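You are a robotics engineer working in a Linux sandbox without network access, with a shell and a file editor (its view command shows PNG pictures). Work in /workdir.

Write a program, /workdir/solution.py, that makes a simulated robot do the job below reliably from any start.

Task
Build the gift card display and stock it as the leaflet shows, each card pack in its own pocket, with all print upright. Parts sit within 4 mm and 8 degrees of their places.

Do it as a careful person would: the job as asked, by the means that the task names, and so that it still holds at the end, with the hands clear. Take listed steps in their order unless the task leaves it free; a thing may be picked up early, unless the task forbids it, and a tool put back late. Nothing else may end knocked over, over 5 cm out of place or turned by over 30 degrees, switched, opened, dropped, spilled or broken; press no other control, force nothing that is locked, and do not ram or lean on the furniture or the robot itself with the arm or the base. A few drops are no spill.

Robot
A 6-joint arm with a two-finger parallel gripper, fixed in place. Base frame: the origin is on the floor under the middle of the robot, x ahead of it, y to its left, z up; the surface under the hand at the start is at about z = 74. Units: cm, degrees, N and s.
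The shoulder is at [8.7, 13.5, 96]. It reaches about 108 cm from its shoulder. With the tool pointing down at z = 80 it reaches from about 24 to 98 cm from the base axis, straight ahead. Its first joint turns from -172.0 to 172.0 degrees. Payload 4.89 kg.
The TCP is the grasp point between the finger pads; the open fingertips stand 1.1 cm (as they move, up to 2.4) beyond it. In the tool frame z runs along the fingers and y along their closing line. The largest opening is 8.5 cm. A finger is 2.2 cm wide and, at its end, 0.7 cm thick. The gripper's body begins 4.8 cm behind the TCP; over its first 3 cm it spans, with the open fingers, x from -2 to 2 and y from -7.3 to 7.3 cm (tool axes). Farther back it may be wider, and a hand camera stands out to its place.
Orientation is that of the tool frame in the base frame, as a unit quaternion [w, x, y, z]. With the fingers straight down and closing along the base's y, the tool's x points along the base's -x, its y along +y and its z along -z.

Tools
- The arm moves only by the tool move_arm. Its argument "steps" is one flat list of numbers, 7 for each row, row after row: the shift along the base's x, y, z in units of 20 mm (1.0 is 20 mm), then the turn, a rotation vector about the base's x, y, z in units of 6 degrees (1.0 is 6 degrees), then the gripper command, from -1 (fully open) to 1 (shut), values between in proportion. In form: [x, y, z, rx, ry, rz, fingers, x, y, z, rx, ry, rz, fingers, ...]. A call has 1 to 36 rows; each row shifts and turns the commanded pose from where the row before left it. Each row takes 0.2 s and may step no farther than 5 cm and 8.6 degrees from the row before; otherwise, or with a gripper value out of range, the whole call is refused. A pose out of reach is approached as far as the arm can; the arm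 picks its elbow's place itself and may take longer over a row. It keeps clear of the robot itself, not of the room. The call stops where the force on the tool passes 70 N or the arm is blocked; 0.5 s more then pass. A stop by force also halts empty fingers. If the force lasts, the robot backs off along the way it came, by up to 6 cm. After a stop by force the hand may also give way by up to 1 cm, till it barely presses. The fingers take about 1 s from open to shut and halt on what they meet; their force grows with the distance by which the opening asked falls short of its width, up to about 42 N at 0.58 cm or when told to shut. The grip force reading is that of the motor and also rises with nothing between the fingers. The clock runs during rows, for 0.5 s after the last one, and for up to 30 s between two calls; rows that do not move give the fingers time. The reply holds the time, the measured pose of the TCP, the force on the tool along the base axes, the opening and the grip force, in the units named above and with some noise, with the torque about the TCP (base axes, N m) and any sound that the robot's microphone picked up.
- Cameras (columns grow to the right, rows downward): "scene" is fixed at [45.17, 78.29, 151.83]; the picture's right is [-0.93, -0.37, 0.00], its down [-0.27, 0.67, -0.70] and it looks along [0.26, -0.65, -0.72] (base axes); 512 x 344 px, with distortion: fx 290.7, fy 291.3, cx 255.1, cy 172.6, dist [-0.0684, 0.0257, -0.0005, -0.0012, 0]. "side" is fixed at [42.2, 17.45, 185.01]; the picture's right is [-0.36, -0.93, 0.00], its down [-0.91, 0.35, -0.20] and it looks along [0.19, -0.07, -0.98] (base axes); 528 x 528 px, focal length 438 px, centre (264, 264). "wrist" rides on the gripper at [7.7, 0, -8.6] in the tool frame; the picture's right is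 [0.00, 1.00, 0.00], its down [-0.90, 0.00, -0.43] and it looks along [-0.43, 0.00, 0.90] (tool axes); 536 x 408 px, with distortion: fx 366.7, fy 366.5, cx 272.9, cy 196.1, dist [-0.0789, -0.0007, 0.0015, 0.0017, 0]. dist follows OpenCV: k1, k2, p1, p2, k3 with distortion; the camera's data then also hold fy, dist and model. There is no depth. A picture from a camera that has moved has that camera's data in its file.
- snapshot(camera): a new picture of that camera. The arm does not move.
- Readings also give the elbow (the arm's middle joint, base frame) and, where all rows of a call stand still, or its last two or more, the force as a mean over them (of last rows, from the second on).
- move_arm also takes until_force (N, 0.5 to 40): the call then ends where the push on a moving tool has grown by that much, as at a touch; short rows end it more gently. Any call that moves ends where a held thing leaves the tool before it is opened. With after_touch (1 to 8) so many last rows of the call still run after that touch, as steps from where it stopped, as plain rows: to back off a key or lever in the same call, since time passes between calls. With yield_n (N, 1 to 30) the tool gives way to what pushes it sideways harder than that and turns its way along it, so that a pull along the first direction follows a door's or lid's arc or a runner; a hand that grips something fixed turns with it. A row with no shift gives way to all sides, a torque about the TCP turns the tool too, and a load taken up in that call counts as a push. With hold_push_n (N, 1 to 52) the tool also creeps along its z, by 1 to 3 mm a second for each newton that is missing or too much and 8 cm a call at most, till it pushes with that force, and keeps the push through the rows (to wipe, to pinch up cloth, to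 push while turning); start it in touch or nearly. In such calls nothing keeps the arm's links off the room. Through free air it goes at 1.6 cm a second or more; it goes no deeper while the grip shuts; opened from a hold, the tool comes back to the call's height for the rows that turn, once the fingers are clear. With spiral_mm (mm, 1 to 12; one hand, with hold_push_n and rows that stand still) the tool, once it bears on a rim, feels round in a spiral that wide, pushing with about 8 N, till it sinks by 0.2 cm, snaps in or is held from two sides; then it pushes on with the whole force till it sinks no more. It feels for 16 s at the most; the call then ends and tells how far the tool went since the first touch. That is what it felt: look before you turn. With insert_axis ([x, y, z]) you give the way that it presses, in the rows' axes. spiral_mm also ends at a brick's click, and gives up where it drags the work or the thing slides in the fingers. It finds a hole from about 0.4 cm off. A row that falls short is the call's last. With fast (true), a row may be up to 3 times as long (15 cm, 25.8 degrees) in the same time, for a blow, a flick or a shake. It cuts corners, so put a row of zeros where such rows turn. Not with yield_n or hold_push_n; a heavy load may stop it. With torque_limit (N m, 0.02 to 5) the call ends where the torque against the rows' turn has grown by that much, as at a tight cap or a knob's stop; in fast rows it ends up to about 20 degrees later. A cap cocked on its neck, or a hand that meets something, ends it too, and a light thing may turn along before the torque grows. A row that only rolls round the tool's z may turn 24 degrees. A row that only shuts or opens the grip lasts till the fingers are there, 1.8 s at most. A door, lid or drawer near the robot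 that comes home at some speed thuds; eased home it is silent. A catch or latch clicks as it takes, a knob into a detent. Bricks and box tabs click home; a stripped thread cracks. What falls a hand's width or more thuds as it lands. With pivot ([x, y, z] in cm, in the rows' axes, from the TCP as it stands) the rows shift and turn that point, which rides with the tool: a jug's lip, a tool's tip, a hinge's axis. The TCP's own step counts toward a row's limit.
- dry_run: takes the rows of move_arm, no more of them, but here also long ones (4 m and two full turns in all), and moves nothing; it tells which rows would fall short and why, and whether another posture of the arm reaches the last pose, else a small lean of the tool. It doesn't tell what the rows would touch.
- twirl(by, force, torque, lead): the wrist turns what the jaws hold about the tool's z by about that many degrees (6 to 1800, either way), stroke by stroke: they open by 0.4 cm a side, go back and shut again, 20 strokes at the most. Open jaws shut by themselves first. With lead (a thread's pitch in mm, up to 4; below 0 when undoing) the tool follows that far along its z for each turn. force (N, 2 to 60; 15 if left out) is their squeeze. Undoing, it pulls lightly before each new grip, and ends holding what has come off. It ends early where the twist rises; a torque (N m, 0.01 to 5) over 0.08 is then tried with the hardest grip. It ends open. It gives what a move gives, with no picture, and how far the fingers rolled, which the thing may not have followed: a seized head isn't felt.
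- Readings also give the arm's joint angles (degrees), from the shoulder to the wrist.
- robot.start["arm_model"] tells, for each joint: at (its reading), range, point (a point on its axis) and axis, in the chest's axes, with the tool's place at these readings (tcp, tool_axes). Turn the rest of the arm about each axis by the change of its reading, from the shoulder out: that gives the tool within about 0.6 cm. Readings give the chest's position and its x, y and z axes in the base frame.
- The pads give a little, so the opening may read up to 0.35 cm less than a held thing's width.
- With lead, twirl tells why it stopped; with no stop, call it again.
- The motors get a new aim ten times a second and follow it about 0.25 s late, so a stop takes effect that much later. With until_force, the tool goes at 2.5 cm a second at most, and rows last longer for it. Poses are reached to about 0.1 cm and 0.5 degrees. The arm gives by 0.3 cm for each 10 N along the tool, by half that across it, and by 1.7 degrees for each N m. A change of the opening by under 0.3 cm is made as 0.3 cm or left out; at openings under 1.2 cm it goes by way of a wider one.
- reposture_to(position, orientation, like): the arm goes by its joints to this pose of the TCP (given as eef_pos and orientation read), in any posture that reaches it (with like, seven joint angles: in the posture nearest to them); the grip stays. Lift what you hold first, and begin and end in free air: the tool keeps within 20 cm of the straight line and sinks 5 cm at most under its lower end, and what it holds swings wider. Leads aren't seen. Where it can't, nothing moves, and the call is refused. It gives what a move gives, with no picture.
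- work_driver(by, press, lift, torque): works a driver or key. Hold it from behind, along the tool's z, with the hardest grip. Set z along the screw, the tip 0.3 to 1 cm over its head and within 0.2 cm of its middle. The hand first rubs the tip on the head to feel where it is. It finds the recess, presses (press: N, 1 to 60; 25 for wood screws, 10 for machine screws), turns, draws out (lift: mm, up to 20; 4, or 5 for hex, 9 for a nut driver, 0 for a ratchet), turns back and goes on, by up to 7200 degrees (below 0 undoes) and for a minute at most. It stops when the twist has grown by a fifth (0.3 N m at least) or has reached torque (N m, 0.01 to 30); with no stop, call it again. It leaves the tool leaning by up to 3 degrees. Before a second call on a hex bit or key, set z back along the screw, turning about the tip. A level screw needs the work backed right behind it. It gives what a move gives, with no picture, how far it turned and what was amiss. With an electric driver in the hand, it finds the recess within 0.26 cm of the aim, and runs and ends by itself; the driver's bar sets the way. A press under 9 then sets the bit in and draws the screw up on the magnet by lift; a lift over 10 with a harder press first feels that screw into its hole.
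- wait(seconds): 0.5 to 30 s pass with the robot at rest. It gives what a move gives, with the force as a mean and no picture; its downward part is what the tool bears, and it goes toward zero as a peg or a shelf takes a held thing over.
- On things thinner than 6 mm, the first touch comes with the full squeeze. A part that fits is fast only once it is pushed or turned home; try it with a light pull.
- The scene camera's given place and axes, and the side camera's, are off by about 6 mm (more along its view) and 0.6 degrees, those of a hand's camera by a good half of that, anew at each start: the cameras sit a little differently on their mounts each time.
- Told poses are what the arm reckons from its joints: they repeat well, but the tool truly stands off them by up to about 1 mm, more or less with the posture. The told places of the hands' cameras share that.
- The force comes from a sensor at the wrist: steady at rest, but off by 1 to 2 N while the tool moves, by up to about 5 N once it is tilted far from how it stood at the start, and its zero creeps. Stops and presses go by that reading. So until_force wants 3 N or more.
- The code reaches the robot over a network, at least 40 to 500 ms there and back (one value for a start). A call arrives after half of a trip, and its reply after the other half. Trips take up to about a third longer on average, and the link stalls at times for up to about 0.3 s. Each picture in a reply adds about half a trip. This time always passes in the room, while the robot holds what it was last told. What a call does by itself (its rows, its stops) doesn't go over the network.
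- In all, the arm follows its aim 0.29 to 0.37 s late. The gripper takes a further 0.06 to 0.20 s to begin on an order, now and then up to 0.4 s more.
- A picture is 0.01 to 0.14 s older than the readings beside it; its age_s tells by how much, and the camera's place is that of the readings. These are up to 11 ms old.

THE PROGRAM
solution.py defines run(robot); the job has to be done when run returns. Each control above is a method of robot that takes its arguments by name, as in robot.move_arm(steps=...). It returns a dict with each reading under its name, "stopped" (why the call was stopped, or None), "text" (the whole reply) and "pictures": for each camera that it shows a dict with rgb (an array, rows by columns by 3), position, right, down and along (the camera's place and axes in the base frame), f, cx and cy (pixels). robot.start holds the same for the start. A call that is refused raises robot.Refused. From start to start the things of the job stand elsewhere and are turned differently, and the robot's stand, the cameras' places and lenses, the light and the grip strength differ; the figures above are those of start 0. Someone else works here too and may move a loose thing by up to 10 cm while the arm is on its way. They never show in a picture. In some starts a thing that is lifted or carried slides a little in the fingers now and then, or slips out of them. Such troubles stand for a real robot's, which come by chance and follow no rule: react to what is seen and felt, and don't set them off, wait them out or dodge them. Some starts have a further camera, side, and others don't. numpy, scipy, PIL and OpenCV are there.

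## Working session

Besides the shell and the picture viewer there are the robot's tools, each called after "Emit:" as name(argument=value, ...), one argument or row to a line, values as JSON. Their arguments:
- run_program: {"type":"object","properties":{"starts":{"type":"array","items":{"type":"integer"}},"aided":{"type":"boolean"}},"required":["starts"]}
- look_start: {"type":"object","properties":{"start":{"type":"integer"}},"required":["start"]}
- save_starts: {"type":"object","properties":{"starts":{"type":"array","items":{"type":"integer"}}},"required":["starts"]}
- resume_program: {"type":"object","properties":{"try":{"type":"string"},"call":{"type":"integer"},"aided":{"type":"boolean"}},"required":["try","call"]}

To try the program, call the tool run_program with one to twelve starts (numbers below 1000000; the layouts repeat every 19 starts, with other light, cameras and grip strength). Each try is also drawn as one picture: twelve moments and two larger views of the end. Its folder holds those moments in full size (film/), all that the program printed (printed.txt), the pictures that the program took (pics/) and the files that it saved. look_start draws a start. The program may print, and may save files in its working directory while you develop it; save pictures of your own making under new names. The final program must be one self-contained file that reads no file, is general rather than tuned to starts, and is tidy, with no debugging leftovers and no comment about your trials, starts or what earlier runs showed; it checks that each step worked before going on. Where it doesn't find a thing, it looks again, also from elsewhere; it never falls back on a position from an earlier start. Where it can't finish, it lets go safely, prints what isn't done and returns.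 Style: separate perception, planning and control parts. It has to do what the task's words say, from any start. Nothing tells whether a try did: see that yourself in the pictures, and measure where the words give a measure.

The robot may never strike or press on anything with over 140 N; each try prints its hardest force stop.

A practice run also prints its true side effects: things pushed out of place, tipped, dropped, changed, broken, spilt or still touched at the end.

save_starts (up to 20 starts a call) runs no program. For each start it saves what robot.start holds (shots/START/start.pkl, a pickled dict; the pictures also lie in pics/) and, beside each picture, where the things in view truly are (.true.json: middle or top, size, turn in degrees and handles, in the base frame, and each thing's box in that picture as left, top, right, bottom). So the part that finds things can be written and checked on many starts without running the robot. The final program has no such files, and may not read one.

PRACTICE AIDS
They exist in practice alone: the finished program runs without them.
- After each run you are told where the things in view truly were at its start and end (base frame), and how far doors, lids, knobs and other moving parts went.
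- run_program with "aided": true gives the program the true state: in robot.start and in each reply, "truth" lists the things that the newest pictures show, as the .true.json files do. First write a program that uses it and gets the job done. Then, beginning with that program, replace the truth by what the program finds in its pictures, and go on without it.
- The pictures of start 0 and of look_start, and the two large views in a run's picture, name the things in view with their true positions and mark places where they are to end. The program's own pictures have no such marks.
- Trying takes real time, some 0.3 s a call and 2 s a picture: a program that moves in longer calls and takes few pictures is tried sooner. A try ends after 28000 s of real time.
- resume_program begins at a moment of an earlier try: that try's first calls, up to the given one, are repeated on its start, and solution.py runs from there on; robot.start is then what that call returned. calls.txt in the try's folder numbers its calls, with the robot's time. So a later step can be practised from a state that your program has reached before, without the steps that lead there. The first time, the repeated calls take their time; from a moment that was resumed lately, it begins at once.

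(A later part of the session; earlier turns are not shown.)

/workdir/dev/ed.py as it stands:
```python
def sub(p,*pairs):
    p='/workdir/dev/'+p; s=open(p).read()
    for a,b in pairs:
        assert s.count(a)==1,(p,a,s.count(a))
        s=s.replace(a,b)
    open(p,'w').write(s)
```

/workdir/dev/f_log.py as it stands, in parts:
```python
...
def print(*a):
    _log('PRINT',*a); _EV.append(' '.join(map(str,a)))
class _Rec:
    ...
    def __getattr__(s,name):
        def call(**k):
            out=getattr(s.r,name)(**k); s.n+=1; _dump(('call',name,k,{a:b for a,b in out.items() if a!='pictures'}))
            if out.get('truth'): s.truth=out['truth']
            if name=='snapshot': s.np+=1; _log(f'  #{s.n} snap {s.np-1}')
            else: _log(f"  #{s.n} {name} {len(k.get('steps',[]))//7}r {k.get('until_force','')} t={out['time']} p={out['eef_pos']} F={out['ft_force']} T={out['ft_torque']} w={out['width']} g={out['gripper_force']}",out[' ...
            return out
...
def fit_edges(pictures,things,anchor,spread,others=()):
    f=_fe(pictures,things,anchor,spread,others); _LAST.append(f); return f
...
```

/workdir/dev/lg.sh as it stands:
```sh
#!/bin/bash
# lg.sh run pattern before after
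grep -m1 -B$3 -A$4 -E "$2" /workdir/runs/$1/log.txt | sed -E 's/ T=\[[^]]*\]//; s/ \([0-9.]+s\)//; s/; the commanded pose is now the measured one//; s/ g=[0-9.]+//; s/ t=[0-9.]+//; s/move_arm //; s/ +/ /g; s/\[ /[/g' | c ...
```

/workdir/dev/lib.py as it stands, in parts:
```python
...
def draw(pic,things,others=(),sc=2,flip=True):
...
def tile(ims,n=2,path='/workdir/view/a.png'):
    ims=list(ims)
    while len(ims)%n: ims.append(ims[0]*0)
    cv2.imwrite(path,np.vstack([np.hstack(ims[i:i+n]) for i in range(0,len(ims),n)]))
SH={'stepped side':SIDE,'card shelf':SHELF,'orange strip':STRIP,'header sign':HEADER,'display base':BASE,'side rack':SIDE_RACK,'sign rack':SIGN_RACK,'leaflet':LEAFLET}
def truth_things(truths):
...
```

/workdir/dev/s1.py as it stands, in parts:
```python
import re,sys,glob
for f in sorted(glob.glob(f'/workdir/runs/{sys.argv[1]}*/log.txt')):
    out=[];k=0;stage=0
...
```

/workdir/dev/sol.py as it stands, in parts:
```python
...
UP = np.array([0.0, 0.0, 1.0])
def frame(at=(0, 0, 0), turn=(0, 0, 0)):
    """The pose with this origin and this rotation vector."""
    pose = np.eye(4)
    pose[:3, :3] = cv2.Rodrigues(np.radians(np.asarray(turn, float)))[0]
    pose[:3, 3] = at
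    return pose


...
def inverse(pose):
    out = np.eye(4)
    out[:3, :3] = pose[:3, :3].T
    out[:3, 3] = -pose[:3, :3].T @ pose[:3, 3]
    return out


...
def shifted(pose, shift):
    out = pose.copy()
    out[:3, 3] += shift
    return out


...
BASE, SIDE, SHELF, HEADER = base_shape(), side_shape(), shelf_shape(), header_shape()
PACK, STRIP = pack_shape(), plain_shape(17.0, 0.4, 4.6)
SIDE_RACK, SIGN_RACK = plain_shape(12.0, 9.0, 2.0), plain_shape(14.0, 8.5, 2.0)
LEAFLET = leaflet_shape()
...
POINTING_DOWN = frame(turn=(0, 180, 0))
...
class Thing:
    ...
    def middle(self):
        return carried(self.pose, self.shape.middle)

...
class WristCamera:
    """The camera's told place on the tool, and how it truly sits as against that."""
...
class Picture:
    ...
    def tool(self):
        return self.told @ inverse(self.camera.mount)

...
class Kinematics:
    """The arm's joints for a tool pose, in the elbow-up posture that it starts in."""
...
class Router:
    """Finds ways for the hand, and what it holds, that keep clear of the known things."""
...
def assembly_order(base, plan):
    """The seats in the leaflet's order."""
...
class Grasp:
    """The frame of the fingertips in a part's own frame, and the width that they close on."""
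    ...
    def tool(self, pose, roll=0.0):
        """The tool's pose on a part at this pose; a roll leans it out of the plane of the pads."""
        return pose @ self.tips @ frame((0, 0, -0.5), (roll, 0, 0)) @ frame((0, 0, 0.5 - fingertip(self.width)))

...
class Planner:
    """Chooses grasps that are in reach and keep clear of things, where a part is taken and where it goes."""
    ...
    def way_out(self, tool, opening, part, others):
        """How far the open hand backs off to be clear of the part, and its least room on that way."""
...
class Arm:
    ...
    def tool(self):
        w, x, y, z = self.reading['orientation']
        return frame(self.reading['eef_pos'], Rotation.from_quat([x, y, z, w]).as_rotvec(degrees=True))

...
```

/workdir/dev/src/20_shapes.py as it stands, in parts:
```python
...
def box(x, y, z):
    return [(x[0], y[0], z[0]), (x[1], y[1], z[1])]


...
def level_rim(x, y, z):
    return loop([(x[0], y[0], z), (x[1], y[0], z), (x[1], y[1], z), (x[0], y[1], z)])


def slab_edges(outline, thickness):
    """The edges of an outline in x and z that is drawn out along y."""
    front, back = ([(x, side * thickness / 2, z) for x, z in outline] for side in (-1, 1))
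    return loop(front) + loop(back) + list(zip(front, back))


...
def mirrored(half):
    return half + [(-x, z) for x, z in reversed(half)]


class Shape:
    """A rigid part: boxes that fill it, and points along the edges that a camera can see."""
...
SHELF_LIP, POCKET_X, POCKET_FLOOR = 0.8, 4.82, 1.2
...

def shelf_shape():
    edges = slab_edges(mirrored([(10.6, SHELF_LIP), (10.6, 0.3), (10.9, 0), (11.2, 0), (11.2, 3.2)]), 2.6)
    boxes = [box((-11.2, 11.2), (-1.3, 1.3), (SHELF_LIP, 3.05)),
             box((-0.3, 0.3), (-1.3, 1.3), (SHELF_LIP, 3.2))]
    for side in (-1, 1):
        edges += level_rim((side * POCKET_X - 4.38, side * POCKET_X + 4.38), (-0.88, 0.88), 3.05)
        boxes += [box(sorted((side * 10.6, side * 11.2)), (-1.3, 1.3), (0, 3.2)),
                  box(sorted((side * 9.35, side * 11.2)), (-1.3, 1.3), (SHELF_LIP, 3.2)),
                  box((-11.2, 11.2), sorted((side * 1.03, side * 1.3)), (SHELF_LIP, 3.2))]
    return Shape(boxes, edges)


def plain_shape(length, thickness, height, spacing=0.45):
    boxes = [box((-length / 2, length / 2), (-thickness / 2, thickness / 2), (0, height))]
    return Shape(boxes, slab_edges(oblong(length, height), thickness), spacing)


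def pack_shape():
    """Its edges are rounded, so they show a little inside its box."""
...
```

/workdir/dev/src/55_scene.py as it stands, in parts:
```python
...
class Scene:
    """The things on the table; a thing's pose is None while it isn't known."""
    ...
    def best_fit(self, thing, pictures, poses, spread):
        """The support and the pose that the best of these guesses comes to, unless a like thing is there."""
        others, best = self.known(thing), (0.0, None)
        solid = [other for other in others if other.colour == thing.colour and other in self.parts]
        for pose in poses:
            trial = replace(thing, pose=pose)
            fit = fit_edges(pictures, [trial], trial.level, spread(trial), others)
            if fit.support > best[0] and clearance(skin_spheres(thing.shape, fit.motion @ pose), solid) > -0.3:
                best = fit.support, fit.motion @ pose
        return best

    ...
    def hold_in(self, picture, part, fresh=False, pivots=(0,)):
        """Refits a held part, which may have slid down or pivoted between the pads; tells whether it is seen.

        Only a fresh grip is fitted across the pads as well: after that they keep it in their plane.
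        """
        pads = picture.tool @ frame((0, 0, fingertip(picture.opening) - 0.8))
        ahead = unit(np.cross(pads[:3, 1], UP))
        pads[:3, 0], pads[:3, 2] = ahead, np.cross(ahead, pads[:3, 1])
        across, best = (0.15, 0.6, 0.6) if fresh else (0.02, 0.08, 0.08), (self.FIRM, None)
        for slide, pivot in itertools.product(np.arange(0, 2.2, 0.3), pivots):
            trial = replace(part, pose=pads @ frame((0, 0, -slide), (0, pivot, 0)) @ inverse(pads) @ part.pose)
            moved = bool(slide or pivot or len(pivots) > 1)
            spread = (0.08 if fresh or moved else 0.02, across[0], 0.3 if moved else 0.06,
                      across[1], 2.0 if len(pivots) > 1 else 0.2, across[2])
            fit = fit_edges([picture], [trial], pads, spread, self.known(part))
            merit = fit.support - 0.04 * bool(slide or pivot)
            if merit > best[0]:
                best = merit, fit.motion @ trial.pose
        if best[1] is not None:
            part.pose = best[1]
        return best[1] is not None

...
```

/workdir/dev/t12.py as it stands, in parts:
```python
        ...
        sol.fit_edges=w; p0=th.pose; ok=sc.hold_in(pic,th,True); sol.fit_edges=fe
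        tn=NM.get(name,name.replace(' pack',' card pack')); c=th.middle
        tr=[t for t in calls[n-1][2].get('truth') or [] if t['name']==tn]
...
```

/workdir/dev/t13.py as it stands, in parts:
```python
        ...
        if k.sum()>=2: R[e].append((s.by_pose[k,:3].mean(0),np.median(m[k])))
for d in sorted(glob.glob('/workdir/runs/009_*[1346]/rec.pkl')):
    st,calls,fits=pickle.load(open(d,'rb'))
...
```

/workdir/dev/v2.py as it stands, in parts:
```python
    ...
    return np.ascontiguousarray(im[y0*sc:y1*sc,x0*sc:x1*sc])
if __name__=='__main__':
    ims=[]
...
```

```bash
cd /workdir/dev && cat > t16.py <<'EOF'
from lib import *
st=pickle.load(open('/workdir/shots/0/start.pkl','rb'))
PLAN={(2,-1):'orange',(2,1):'blue',(1,-1):'purple',(1,1):'pink',(0,-1):'green',(0,1):'red'}
base=Thing('base',BASE,'blue',frame((67.5,-3,74),-90*UP)); seats=assembly_order(base,PLAN)
P=Planner(Router(Kinematics(st)))
def rel(seat,grasp,others):
    for r in np.arange(0,4,0.1):
        pose=shifted(seat.pose,r*UP); part=Thing('',seat.shape,'',pose)
        if P.way_out(grasp.tool(pose),max(1.3,grasp.width+0.7),part,others)[1]>0.22: return f'{r:.1f}'
    return ' - '
for i,ends,depths in((12,(1.2,2,3,4,8.5),(1.0,1.6,2.2)),(10,(1.3,2.3,4.3,6.3),(1.6,2.2,2.8)),(9,(1.3,2.3,4.3,6.3),(1.6,2.2,2.8))):
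    seat=seats[i]; others=[base]+[Thing('',s.shape,'',s.pose) for s in seats[:i]]; sh=seat.shape
    print(seat.name,'pitch 0 20 30 38 45 52 60 70')
    for end in ends:
        way=1 if seat.local[0,3]>=0 else -1
        print('end',end,' | '.join(' '.join(rel(seat,Grasp(frame((way*(sh.size[0]/2-end),0,sh.size[2]-d),(0,way*p,0))@frame(turn=(way>0)*180*UP)@POINTING_DOWN,sh.size[1],0),others) for p in (0,20,30,38,45,52,60,70)) for d in depths))
EOF
OMP_NUM_THREADS=1 python t16.py; ./lg.sh 011_start43 "no room at" 14 3 | grep -vE "^ #.*snap|^regis"; ./lg.sh 011_start40 "no way to the red" 9 1;  ./lg.sh 011_start52 "stopped in row 22" 3 40 | grep -vE "^ #.*snap|^regis|^ #.*w=8.5|hold_in" | head -20
```

```text
strip pitch 0 20 30 38 45 52 60 70
end 1.2 1.6 2.0 2.0 1.8 1.7 0.9 1.3 1.9 | 2.2 2.6 2.6 2.4 2.3 1.5 1.9 2.5 | 2.8 3.2 3.2 3.0 2.9 2.1 2.5 3.1
end 2 1.6 2.3 2.4 2.5 2.6 2.4 1.7 2.5 | 2.2 2.9 3.0 3.1 3.2 3.0 2.3 3.1 | 2.8 3.5 3.6 3.7 3.8 3.6 2.9 3.7
end 3 1.6 2.3 2.8 3.3 3.6 3.6 3.9 3.9 | 2.2 2.9 3.4 3.9  -   -   -   -  | 2.8 3.5  -   -   -   -   -   - 
end 4 1.6 2.3 2.8 3.3 3.8  -   -   -  | 2.2 2.9 3.4 3.9  -   -   -   -  | 2.8 3.5  -   -   -   -   -   - 
end 8.5 1.6 2.3 2.8 3.3 3.8  -   -   -  | 2.2 2.9 3.4 3.9  -   -   -   -  | 2.8 3.5  -   -   -   -   -   - 
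red pack pitch 0 20 30 38 45 52 60 70
end 1.3 0.7 0.9 0.8 0.1 0.4 0.6 0.8 1.2 | 1.3 1.5 1.4 0.8 1.0 1.2 1.4 1.8 | 1.9 2.1 2.0 1.4 1.6 1.8 2.0 2.4
end 2.3 0.7 1.2 1.3 1.3 1.3 0.2 0.7 1.4 | 1.3 1.8 1.9 1.9 1.9 0.8 1.3 2.0 | 1.9 2.4 2.5 2.5 2.5 1.4 1.9 2.6
end 4.3 0.7 1.4 1.9 2.5 3.0 3.4 3.9  -  | 1.3 2.0 2.5 3.1 3.6  -   -   -  | 1.9 2.6 3.1 3.7  -   -   -   - 
end 6.3 0.7 1.4 1.9 2.5 3.0 3.5  -   -  | 1.3 2.0 2.5 3.1 3.6  -   -   -  | 1.9 2.6 3.1 3.7  -   -   -   - 
green pack pitch 0 20 30 38 45 52 60 70
end 1.3 0.7 0.9 0.8 0.1 0.4 0.6 0.8 1.2 | 1.3 1.5 1.4 0.8 1.0 1.2 1.4 1.8 | 1.9 2.1 2.0 1.4 1.6 1.8 2.0 2.4
end 2.3 0.7 1.2 1.3 1.3 1.3 0.2 0.7 1.4 | 1.3 1.8 1.9 1.9 1.9 0.8 1.3 2.0 | 1.9 2.4 2.5 2.5 2.5 1.4 1.9 2.6
end 4.3 0.7 1.4 1.9 2.5 3.0 3.4 3.9  -  | 1.3 2.0 2.5 3.1 3.6  -   -   -  | 1.9 2.6 3.1 3.7  -   -   -   - 
end 6.3 0.7 1.4 1.9 2.5 3.0 3.5  -   -  | 1.3 2.0 2.5 3.1 3.6  -   -   -  | 1.9 2.6 3.1 3.7  -   -   -   - 
plan: strip -> strip tilt 1 tips [-2. 0. -3.6 -0. -0. -180. ] roll 0 open 2.4 back 2.0 lift 2.2
 #385 21r p=[71.87, 31.76, 86.54] F=[0.2, 0.3, -0.2] w=8.48 
refit: strip True [0.01 0.04 -0.04 0.36 -0. -0.04] sup 0.96 weak 0.96 of 54 n1
 #387 2r p=[71.87, 31.76, 86.57] F=[0.1, 0.2, -0.1] w=2.44 
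 #388 4r p=[71.79, 31.78, 82.65] F=[-0.4, 0.0, -0.3] w=2.44 
refit: strip True [-0. -0.1 -0.02 -0.72 -0. -0.17] sup 0.91 weak 0.84 of 53 n1
 #390 5r 8 p=[71.85, 31.77, 80.46] F=[-0.3, 0.3, -0.3] w=2.44 
 #391 2r p=[71.84, 31.77, 80.46] F=[-0.4, 0.1, -0.5] w=0.4 
 #392 7r p=[71.82, 31.78, 82.71] F=[0.2, 0.0, -0.8] w=0.4 
hold_in: strip True [-0.01 -0. 0. 0.17 0.02 -0.15] sup 0.81 weak 0.83 of 30 n8
take: hold [2.03 0. -5.94 0.13 0.26 179.85]
plan_drop TROUBLE the hand has no room at the strip
put TROUBLE the hand has no room at the strip
PRINT Looking again, as the hand has no room at the strip.
plan_drop: hover 2.0 rel 0.0 open 1.3 back 2.0
refit: red pack True [-0.05 0. -0.03 -0. -0.01 0.01] sup 0.92 weak 0.93 of 50 n1
 #321 6r 8 p=[93.4, 16.38, 80.28] F=[-0.3, 0.0, 0.0] w=3.63 
 #322 2r p=[93.39, 16.38, 80.28] F=[-0.1, 0.0, 0.1] w=1.59 
 #323 6r p=[93.38, 16.39, 81.55] F=[-0.1, -0.6, -1.9] w=1.59 
 #324 snap 100
hold_in: red pack True [-0.02 -0.03 -0.01 0. 0.02 -0. ] sup 0.91 weak 0.86 of 40 n8
take: hold [0.02 0.03 -6.31 -0.4 0. 180. ]
plan_drop: hover 2.5 rel 0.7 open 2.3 back 2.5
route: NONE
put TROUBLE there is no way to the red pack
PRINT Looking again, as there is no way to the red pack.
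take: hold [0.02 0.01 -3.55 0.12 0.03 -179.84]
plan_drop: hover 5.7 rel 0.0 open 3.3 back 3.0
 #125 33r p=[66.18, 12.12, 96.58] F=[0.4, 0.9, 0.1] w=0.0 stopped in row 22: the held thing left the tool heard: thud
put TROUBLE the arm stopped on its way: stopped in row 22: the held thing left the tool
PRINT Looking again, as the arm stopped on its way: stopped in row 22: the held thing left the tool.
 #126 1r p=[66.18, 12.12, 96.56] F=[-0.1, 1.2, 0.2] w=0.0 
find: shelf at [66.06 15.49 75.71] up [-0. 0. 1.] sup 0.92 weak 0.87 of 416 n16
face_print: shelf up [-0. 0. 1.]
plan: shelf -> shelf 2 tilt 0 tips [-0. 0. -1.2 -0. -0. -180. ] roll 0 open 4.6 back 3.0 lift 1.3
refit: shelf True [-0.04 -0.02 0.02 0. 0.02 -0.04] sup 0.86 weak 0.85 of 97 n1
 #136 2r p=[66.1, 15.54, 84.79] F=[0.0, 0.9, 0.2] w=4.63 
 #137 5r p=[66.05, 15.49, 80.76] F=[0.3, 0.8, 0.2] w=4.63 
refit: shelf True [0.01 0.01 0.02 -0. -0. 0.02] sup 0.85 weak 0.85 of 87 n1
 #139 7r 8 p=[66.2, 15.52, 77.72] F=[0.2, 1.0, 0.4] w=4.63 
 #140 2r p=[66.2, 15.52, 77.71] F=[0.0, 0.9, 0.3] w=2.59 
 #141 6r p=[66.15, 15.51, 79.0] F=[0.2, 0.9, -1.2] w=2.59 
take: hold [-0.05 0.01 -3.53 -0.41 0.01 179.93]
plan_drop: hover 5.7 rel 0.0 open 3.3 back 3.0
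 #143 29r p=[67.59, -3.0, 91.99] F=[0.3, 1.0, -0.4] w=2.59 
measure: part-seat [-0. -0.06 7.98 -0.11 0.36 -0.38]
```

```bash
cd /workdir/dev && cat > rl.py <<'EOF'
from lib import *
import json,os
from PIL import Image
NM={'side':'stepped side','shelf':'card shelf','strip':'orange strip','header':'header sign','base':'display base','leaflet':'leaflet'}
def shape_of(n,pose=None): return {'side':SIDE,'shelf':SHELF,'strip':STRIP,'header':HEADER,'base':BASE,'leaflet':LEAFLET,'rack':SIDE_RACK}.get(n,PACK)
def colour_of(n): return {'side':'yellow','shelf':'white','strip':'coral','header':'blue','base':'blue','leaflet':'white','rack':'white'}.get(n,n.split()[0])
def thing(n,p): return Thing(n,shape_of(n),colour_of(n),p)
def things(L):
    out=[thing(n,p) for n,p in L]
    for t in out:
        if t.name=='rack' and t.pose[1,3]>0: t.shape=SIGN_RACK
    return out
def tool(r):
    w,x,y,z=r['orientation']; return frame(r['eef_pos'],Rotation.from_quat([x,y,z,w]).as_rotvec(degrees=True))
class Run:
    def __init__(s,name):
        s.dir=f'/workdir/runs/{name}'; s.calls=[None]; s.fits=[]
        with open(s.dir+'/rec.pkl','rb') as f:
            while True:
                try: x=pickle.load(f)
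                except Exception: break
                if x[0]=='start': s.start=x[1]
                elif x[0]=='call': s.calls.append(x[1:])
                else: s.fits.append(x[1:])
        s.cam=WristCamera()
        if s.fits: s.cam.error,s.cam.mount,s.cam.calibrated=s.fits[-1][5],s.fits[-1][6],True
    def reading(s,n): return next(c[2] for c in s.calls[n:0:-1] if c[0]!='snapshot')
    def pic(s,n):
        d=json.load(open(f'{s.dir}/pics/{n:03d}_wrist.json')); d['rgb']=np.array(Image.open(f'{s.dir}/pics/{n:03d}_wrist.png').convert('RGB'))
        return Picture(d,s.cam,s.reading(n)['width'])
    def snaps(s,a,b): return [n for n in range(a,b+1) if s.calls[n][0]=='snapshot']
    def true(s,n,name,near):
        tn=NM.get(name,name.replace(' pack',' card pack'))
        tr=[t for t in s.calls[n][2].get('truth') or [] if t['name']==tn]
        return min(tr,key=lambda t:np.linalg.norm(t['centre']-near)) if tr else None
if __name__=='__main__':
    lim=float(sys.argv[2])
    for d in sorted(glob.glob(f'/workdir/runs/{sys.argv[1]}*')):
        R=Run(os.path.basename(d)); out=[]
        for n,kind,name,pose,oth,ce,mo,was in R.fits:
            if pose is None or name=='leaflet': continue
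            th=thing(name,pose); t=R.true(n,name,th.middle)
            if t is None: continue
            e=(t['centre']-th.middle)@pose[:3,:3]
            if np.abs(e).max()>lim and np.abs(e).max()<15: out.append(f"{n}{kind[0]}:{name[:5]}{np.round(e,1)}".replace(' ',''))
        print(d[-7:],len(out),*out[:9])
EOF
OMP_NUM_THREADS=1 python rl.py 011 0.25
```

```text
start40 2 125h:shelf[-0.0.10.3] 457h:strip[0.10.-0.3]
start43 9 342h:heade[0.20.-0.3] 344h:heade[0.20.-0.3] 348h:heade[0.20.1-0.4] 350h:heade[0.20.-0.4] 353h:heade[0.30.-0.3] 356h:heade[0.20.-0.3] 358h:heade[0.20.1-0.3] 362h:heade[0.30.-0.3] 366h:heade[0.20.1-0.4]
start44 28 26f:green[0.1-0.3-0.1] 31r:side[-0.-0.1-0.3] 37h:side[-0.-0.-0.3] 49r:side[-0.-0.1-0.3] 52r:side[-0.-0.1-0.3] 73a:side[-0.10.1-0.3] 127h:shelf[-0.1-0.0.6] 129h:shelf[-0.1-0.0.6] 134h:shelf[-0.20.0.6]
start46 6 284r:redp[0.3-0.10.1] 287r:redp[0.3-0.10.] 291h:redp[0.3-0.-0.1] 300h:redp[0.2-0.0.7] 307h:redp[0.2-0.0.7] 330h:heade[-0.-0.0.3]
start47 4 89h:shelf[-0.1-0.10.8] 91h:shelf[-0.1-0.10.8] 97h:shelf[-0.2-0.10.8] 100h:shelf[-0.1-0.10.8]
start48 5 78r:shelf[-7.6-2.5-0.1] 144h:shelf[0.1-0.31.] 147h:shelf[0.-0.21.] 153h:shelf[0.1-0.20.9] 159h:shelf[0.-0.11.]
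start50 1 362h:strip[-0.10.-0.3]
start52 3 402h:heade[-0.10.11.] 404h:heade[-0.1-0.1.] 407h:heade[-0.1-0.11.]
start53 0
start54 0
```

```bash
cd /workdir/dev && cat > v5.py <<'EOF'
from rl import *
ims=[]
for a in sys.argv[1:]:
    r,n=a.split(':'); n=int(n); R=Run(r); pic=R.pic(n)
    f=[f for f in R.fits if f[0]==n and f[1]=='hold'][-1]
    oth=things(f[4]); th=thing(f[2],f[3]); t=R.true(n,f[2],th.middle)
    tr=thing(f[2],shifted(f[7],(t['centre'][2]-thing(f[2],f[7]).middle[2])*UP))
    for x in(th,tr):
        fit=fit_edges([pic],[x],x.level,(0.08,0.15,0.1,0.6,0.2,0.6),oth); x.pose=fit.motion@x.pose
        print(a,round(x.middle[2],2),t['centre'][2],round(fit.support,2),round(fit.weakest,2),round(fit.expected))
        ims.append(draw(pic,[x],oth,sc=2)[:,240:-240])
tile(ims,2)
EOF
OMP_NUM_THREADS=1 python v5.py 011_start47:89 011_start48:144
```

```text
Traceback (most recent call last):
  File "/workdir/dev/v5.py", line 4, in <module>
    r,n=a.split(':'); n=int(n); R=Run(r); pic=R.pic(n)
                                              ~~~~~^^^
  File "/workdir/dev/rl.py", line 29, in pic
    d=json.load(open(f'{s.dir}/pics/{n:03d}_wrist.json')); d['rgb']=np.array(Image.open(f'{s.dir}/pics/{n:03d}_wrist.png').convert('RGB'))
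                ~~~~^^^^^^^^^^^^^^^^^^^^^^^^^^^^^^^^^^^^
FileNotFoundError: [Errno 2] No such file or directory: '/workdir/runs/011_start47/pics/089_wrist.json'
```

View /workdir/view/a.png

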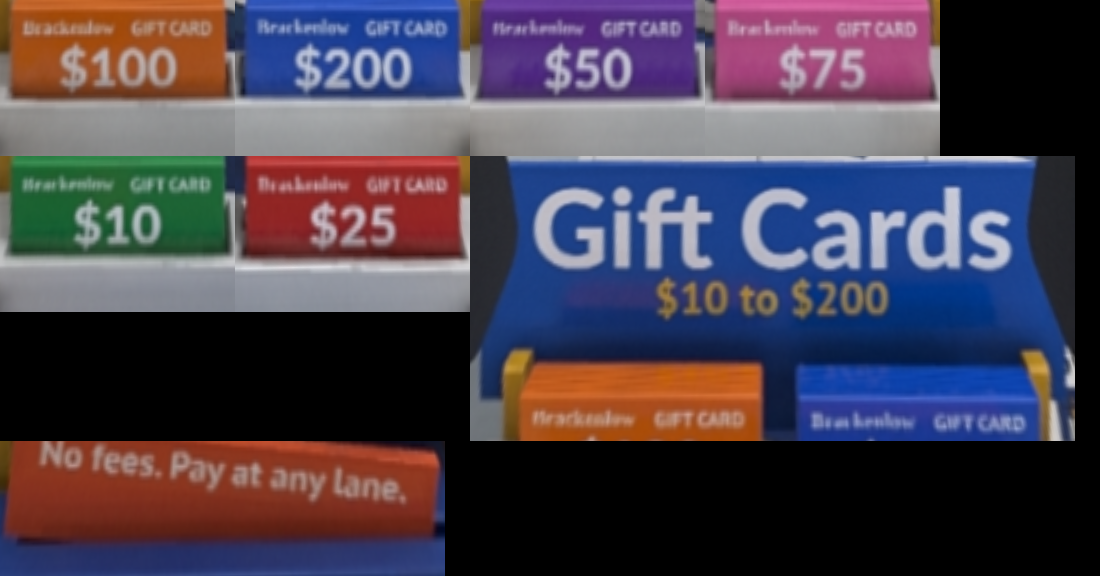

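```bash
cd /workdir/runs/011_start47; ls pics | grep wrist.png | tr '\n' ' ' | sed 's/_wrist.png//g' | cut -c1-400; echo; grep snap log.txt | awk '{printf "%s ", $1}' | cut -c1-400; head -8 calls.txt | cut -c1-150
```

```text
000 002 005 007 010 012 015 017 020 023 025 028 030 033 036 039 044 047 049 051 059 062 065 070 073 075 083 085 087 091 098 100 104 108 111 117 121 128 130 133 138 140 142 150 157 159 163 167 171 174 177 184 186 190 194 197 200 203 209 212 215 219 221 225 228 234 237 240 244 246 249 257 263 266 269 273 275 281 284 290 292 296 300 302 308 311 318 320 323 327 330 332 339 345 347 351 355 357 359 361 

#2 #4 #6 #8 #10 #12 #14 #16 #18 #20 #22 #24 #26 #28 #31 #35 #37 #39 #41 #47 #49 #52 #56 #58 #60 #67 #69 #71 #74 #80 #82 #85 #89 #91 #97 #100 #106 #108 #111 #115 #117 #119 #126 #132 #134 #137 #141 #144 #147 #150 #156 #158 #161 #165 #168 #170 #173 #179 #181 #184 #188 #190 #193 #196 #202 #204 #207 #211 #213 #216 #223 #229 #231 #234 #238 #240 #245 #248 #254 #256 #259 #263 #265 #271 #274 #280 #282 #285
1 2.9 s move_arm
2 3.0 s snapshot
3 6.3 s move_arm
4 6.4 s snapshot
5 9.4 s move_arm
6 9.6 s snapshot
7 13.0 s move_arm
8 13.1 s snapshot
```

```bash
cd /workdir/dev && python - <<'EOF'
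from ed import sub
sub('rl.py',("""        d=json.load(open(f'{s.dir}/pics/{n:03d}_wrist.json')); d['rgb']=np.array(Image.open(f'{s.dir}/pics/{n:03d}_wrist.png').convert('RGB'))
        return Picture(d,s.cam,s.reading(n)['width'])""",
"""        f=sorted(glob.glob(f'{s.dir}/pics/*_wrist.json'),key=lambda f:int(os.path.basename(f).split('_')[0]))[len(s.snaps(1,n))]
        d=json.load(open(f)); d['rgb']=np.array(Image.open(f[:-4]+'png').convert('RGB'))
        p=Picture(d,s.cam,s.reading(n)['width']); assert np.linalg.norm(p.tool[:3,3]-s.reading(n)['eef_pos'])<0.7,(f,n)
        return p"""))
EOF
OMP_NUM_THREADS=1 python v5.py 011_start47:89 011_start48:144
```

```text
011_start47:89 76.05 76.9 0.7 0.22 70
011_start47:89 76.96 76.9 0.66 0.66 65
011_start48:144 75.9 76.9 0.81 0.54 72
011_start48:144 76.9 76.9 0.79 0.65 68
```

View /workdir/view/a.png

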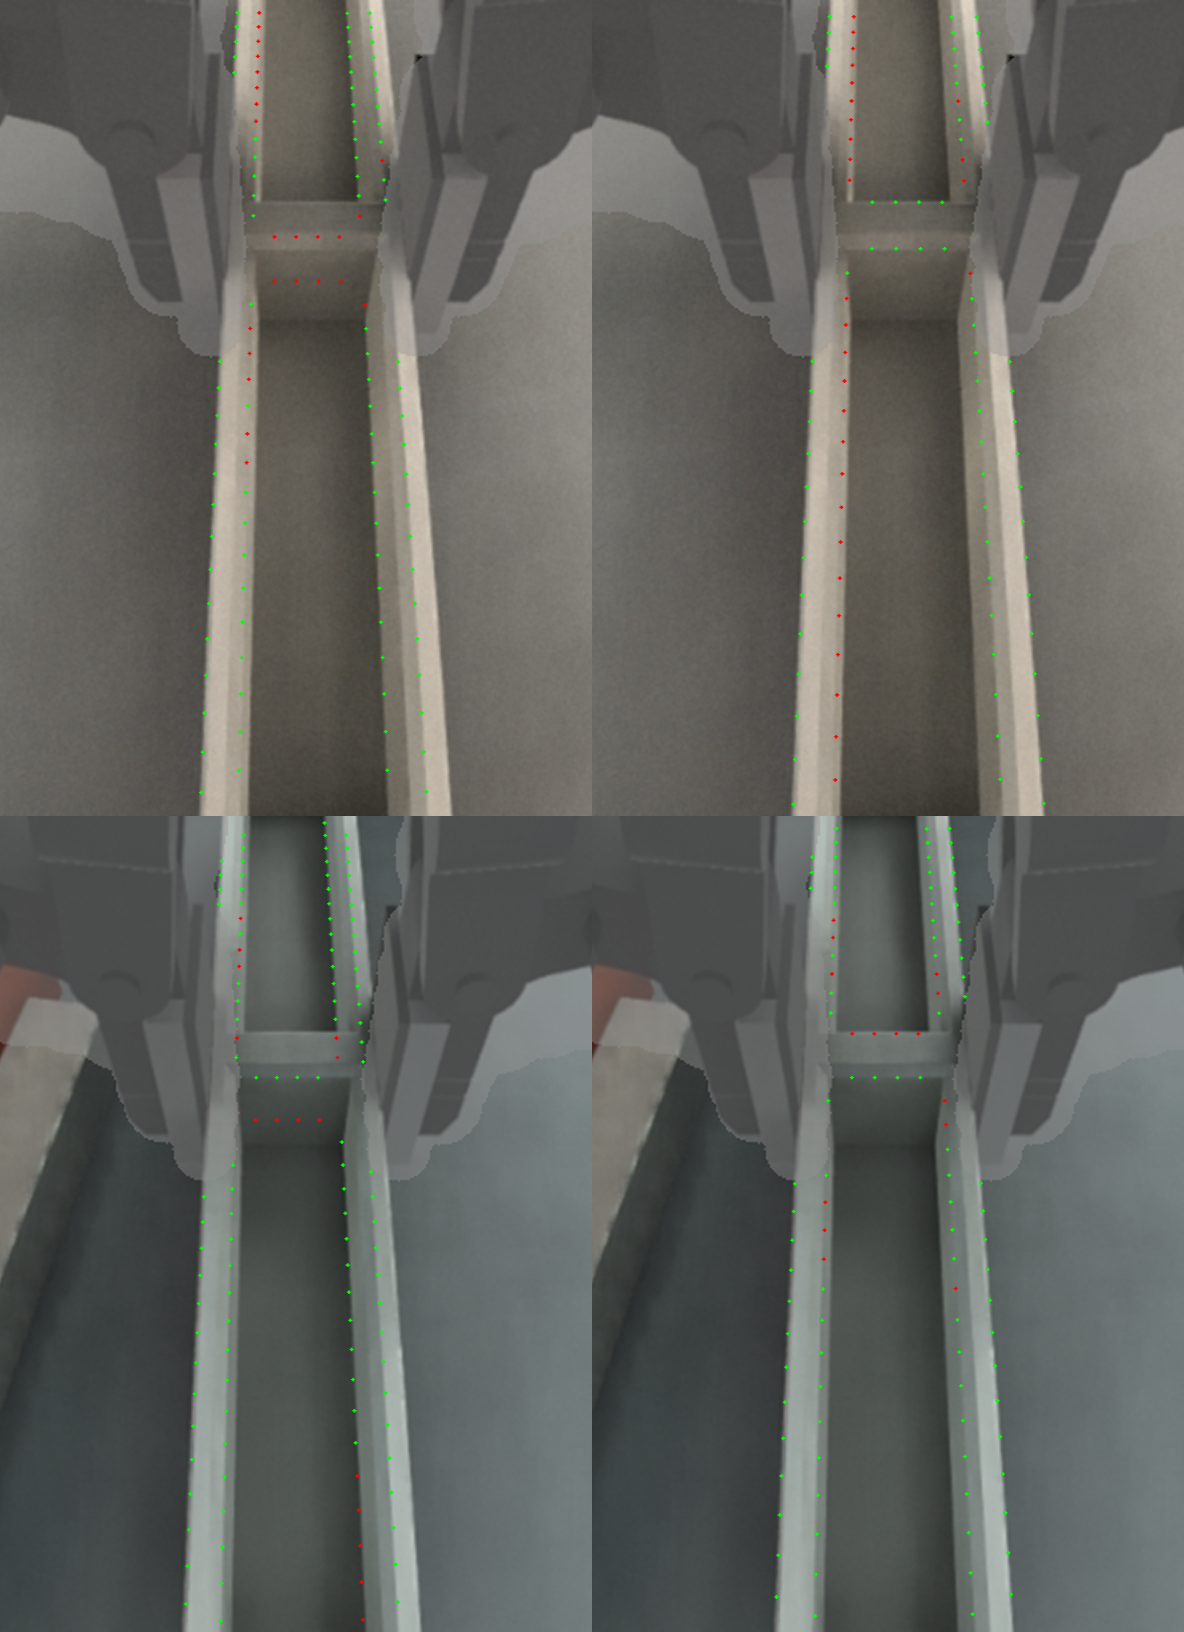

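```bash
cd /workdir/dev && cat > t17.py <<'EOF'
# replays the in-hand fits of a batch of runs against the truth
from rl import *
tot=Counter(); errs={}
for d in sorted(glob.glob(f'/workdir/runs/{sys.argv[1]}*'))[int(sys.argv[2])::2]:
    R=Run(os.path.basename(d)); out=[]; last=None; seen=set()
    sc=Scene(); sc.camera=R.cam
    for n,kind,name,pose,oth,ce,mo,was in R.fits:
        if kind=='refit' and name!='shelf' or kind in('at','find'): last=None
        if kind!='hold' or n in seen: continue
        seen.add(n)
        if len(sys.argv)>3 and sys.argv[3] not in name: continue
        fresh=R.calls[n-2][0]=='move_arm' and len(R.calls[n-2][1]['steps'])==14 and R.calls[n-2][1]['steps'][6]==1 and 'until_force' not in R.calls[n-2][1]
        pic=R.pic(n); th=thing(name,was if fresh else pic.tool@hold); O=things(oth); sc.known=lambda *b:O
        ok=sc.hold_in(pic,th,fresh) or sc.hold_in(pic,th,pivots=np.arange(-18,19,4.5))
        hold=inverse(pic.tool)@th.pose; t=R.true(n,name,th.middle)
        if t is None: continue
        e=(t['centre']-th.middle)@th.pose[:3,:3]; errs.setdefault(name.split()[-1],[]).append(e)
        if not ok or abs(e[2])>0.42 or np.abs(e[:2]).max()>0.32: out.append(f"{n}{'' if ok else '?'}{name[:5]}{np.round(e,1)}".replace(' ',','))
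    print(d[-7:],len(out),*out[:6],flush=True)
for k,v in errs.items(): print(k,len(v),np.mean(v,0),np.std(v,0))
EOF
python - <<'EOF'
from ed import sub
s=open('src/20_shapes.py').read()
a=s.index('def shelf_shape'); b=s.index('def plain_shape')
s=s[:a]+'''def shelf_shape():
    edges = slab_edges(mirrored([(10.6, SHELF_LIP), (10.6, 0.3), (10.9, 0), (11.2, 0), (11.2, 3.2)]), 2.6)
    length, width = (-11.2, 11.2), (-1.3, 1.3)
    boxes = [box(length, width, (SHELF_LIP, POCKET_FLOOR))]
    for flare, top in ((0.0, 3.05), (0.15, 3.2)):
        half_length, half_width, walls = 4.38 + flare, 0.88 + flare, (SHELF_LIP, top)
        boxes.append(box((half_length - POCKET_X, POCKET_X - half_length), width, walls))
        for side in (-1, 1):
            pocket = (side * POCKET_X - half_length, side * POCKET_X + half_length), (-half_width, half_width)
            edges += level_rim(*pocket, top if flare else POCKET_FLOOR)
            edges += [] if flare else level_rim(*pocket, top)[1::2]
            boxes += [box(sorted((side * (POCKET_X + half_length), side * 11.2)), width, walls),
                      box(length, sorted((side * half_width, side * 1.3)), walls)]
    boxes += [box(sorted((side * 10.6, side * 11.2)), width, (0, SHELF_LIP)) for side in (-1, 1)]
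    return Shape(boxes, edges)


'''+s[b:]
open('src/20_shapes.py','w').write(s)
sub('src/55_scene.py',('''            merit = fit.support - 0.04 * bool(slide or pivot)
            if merit > best[0]:
''','''            merit = fit.support + 0.5 * fit.weakest - 0.08 * bool(slide or pivot)
            if fit.support > self.FIRM and merit > best[0]:
'''),("(self.FIRM, None)\n        for slide","(0.0, None)\n        for slide"))
EOF
python -c "import lib"; (OMP_NUM_THREADS=1 timeout 550 python t17.py 011 0 > /tmp/a.txt 2>&1 & sleep 2; OMP_NUM_THREADS=1 timeout 550 python t17.py 011 1 > /tmp/b.txt 2>&1; wait); cat /tmp/a.txt /tmp/b.txt
```

```text
start40 0
start44 12 264green[0.2,0.2,0.5] 271green[0.2,0.1,0.5] 273green[0.2,0.1,0.4] 275green[0.2,0.1,0.4] 283green[0.2,0.1,0.5] 289green[0.1,0.1,0.5]
start47 0
start50 0
start53 0
side 52 [ 0.012  0.003 -0.121] [0.052 0.036 0.064]
shelf 60 [-0.012 -0.016 -0.153] [0.059 0.065 0.057]
pack 142 [0.013 0.007 0.001] [0.093 0.06  0.146]
header 20 [ 0.014 -0.001  0.056] [0.081 0.073 0.205]
strip 24 [-0.048 -0.019  0.008] [0.102 0.055 0.197]
start43 0
start46 3 300red,p[,0.2,-0.,,,0.7] 307red,p[,0.2,-0.,,,0.7] 330heade[-0.,,-0.,,,0.4]
start48 0
start52 0
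start54 0
side 58 [ 0.013 -0.017 -0.108] [0.057 0.077 0.062]
shelf 61 [-0.001 -0.012 -0.152] [0.077 0.068 0.05 ]
pack 125 [ 0.003  0.022 -0.003] [0.079 0.073 0.111]
header 29 [ 0.066  0.042 -0.101] [0.103 0.043 0.169]
strip 24 [ 0.011  0.063 -0.051] [0.048 0.063 0.06 ]
```

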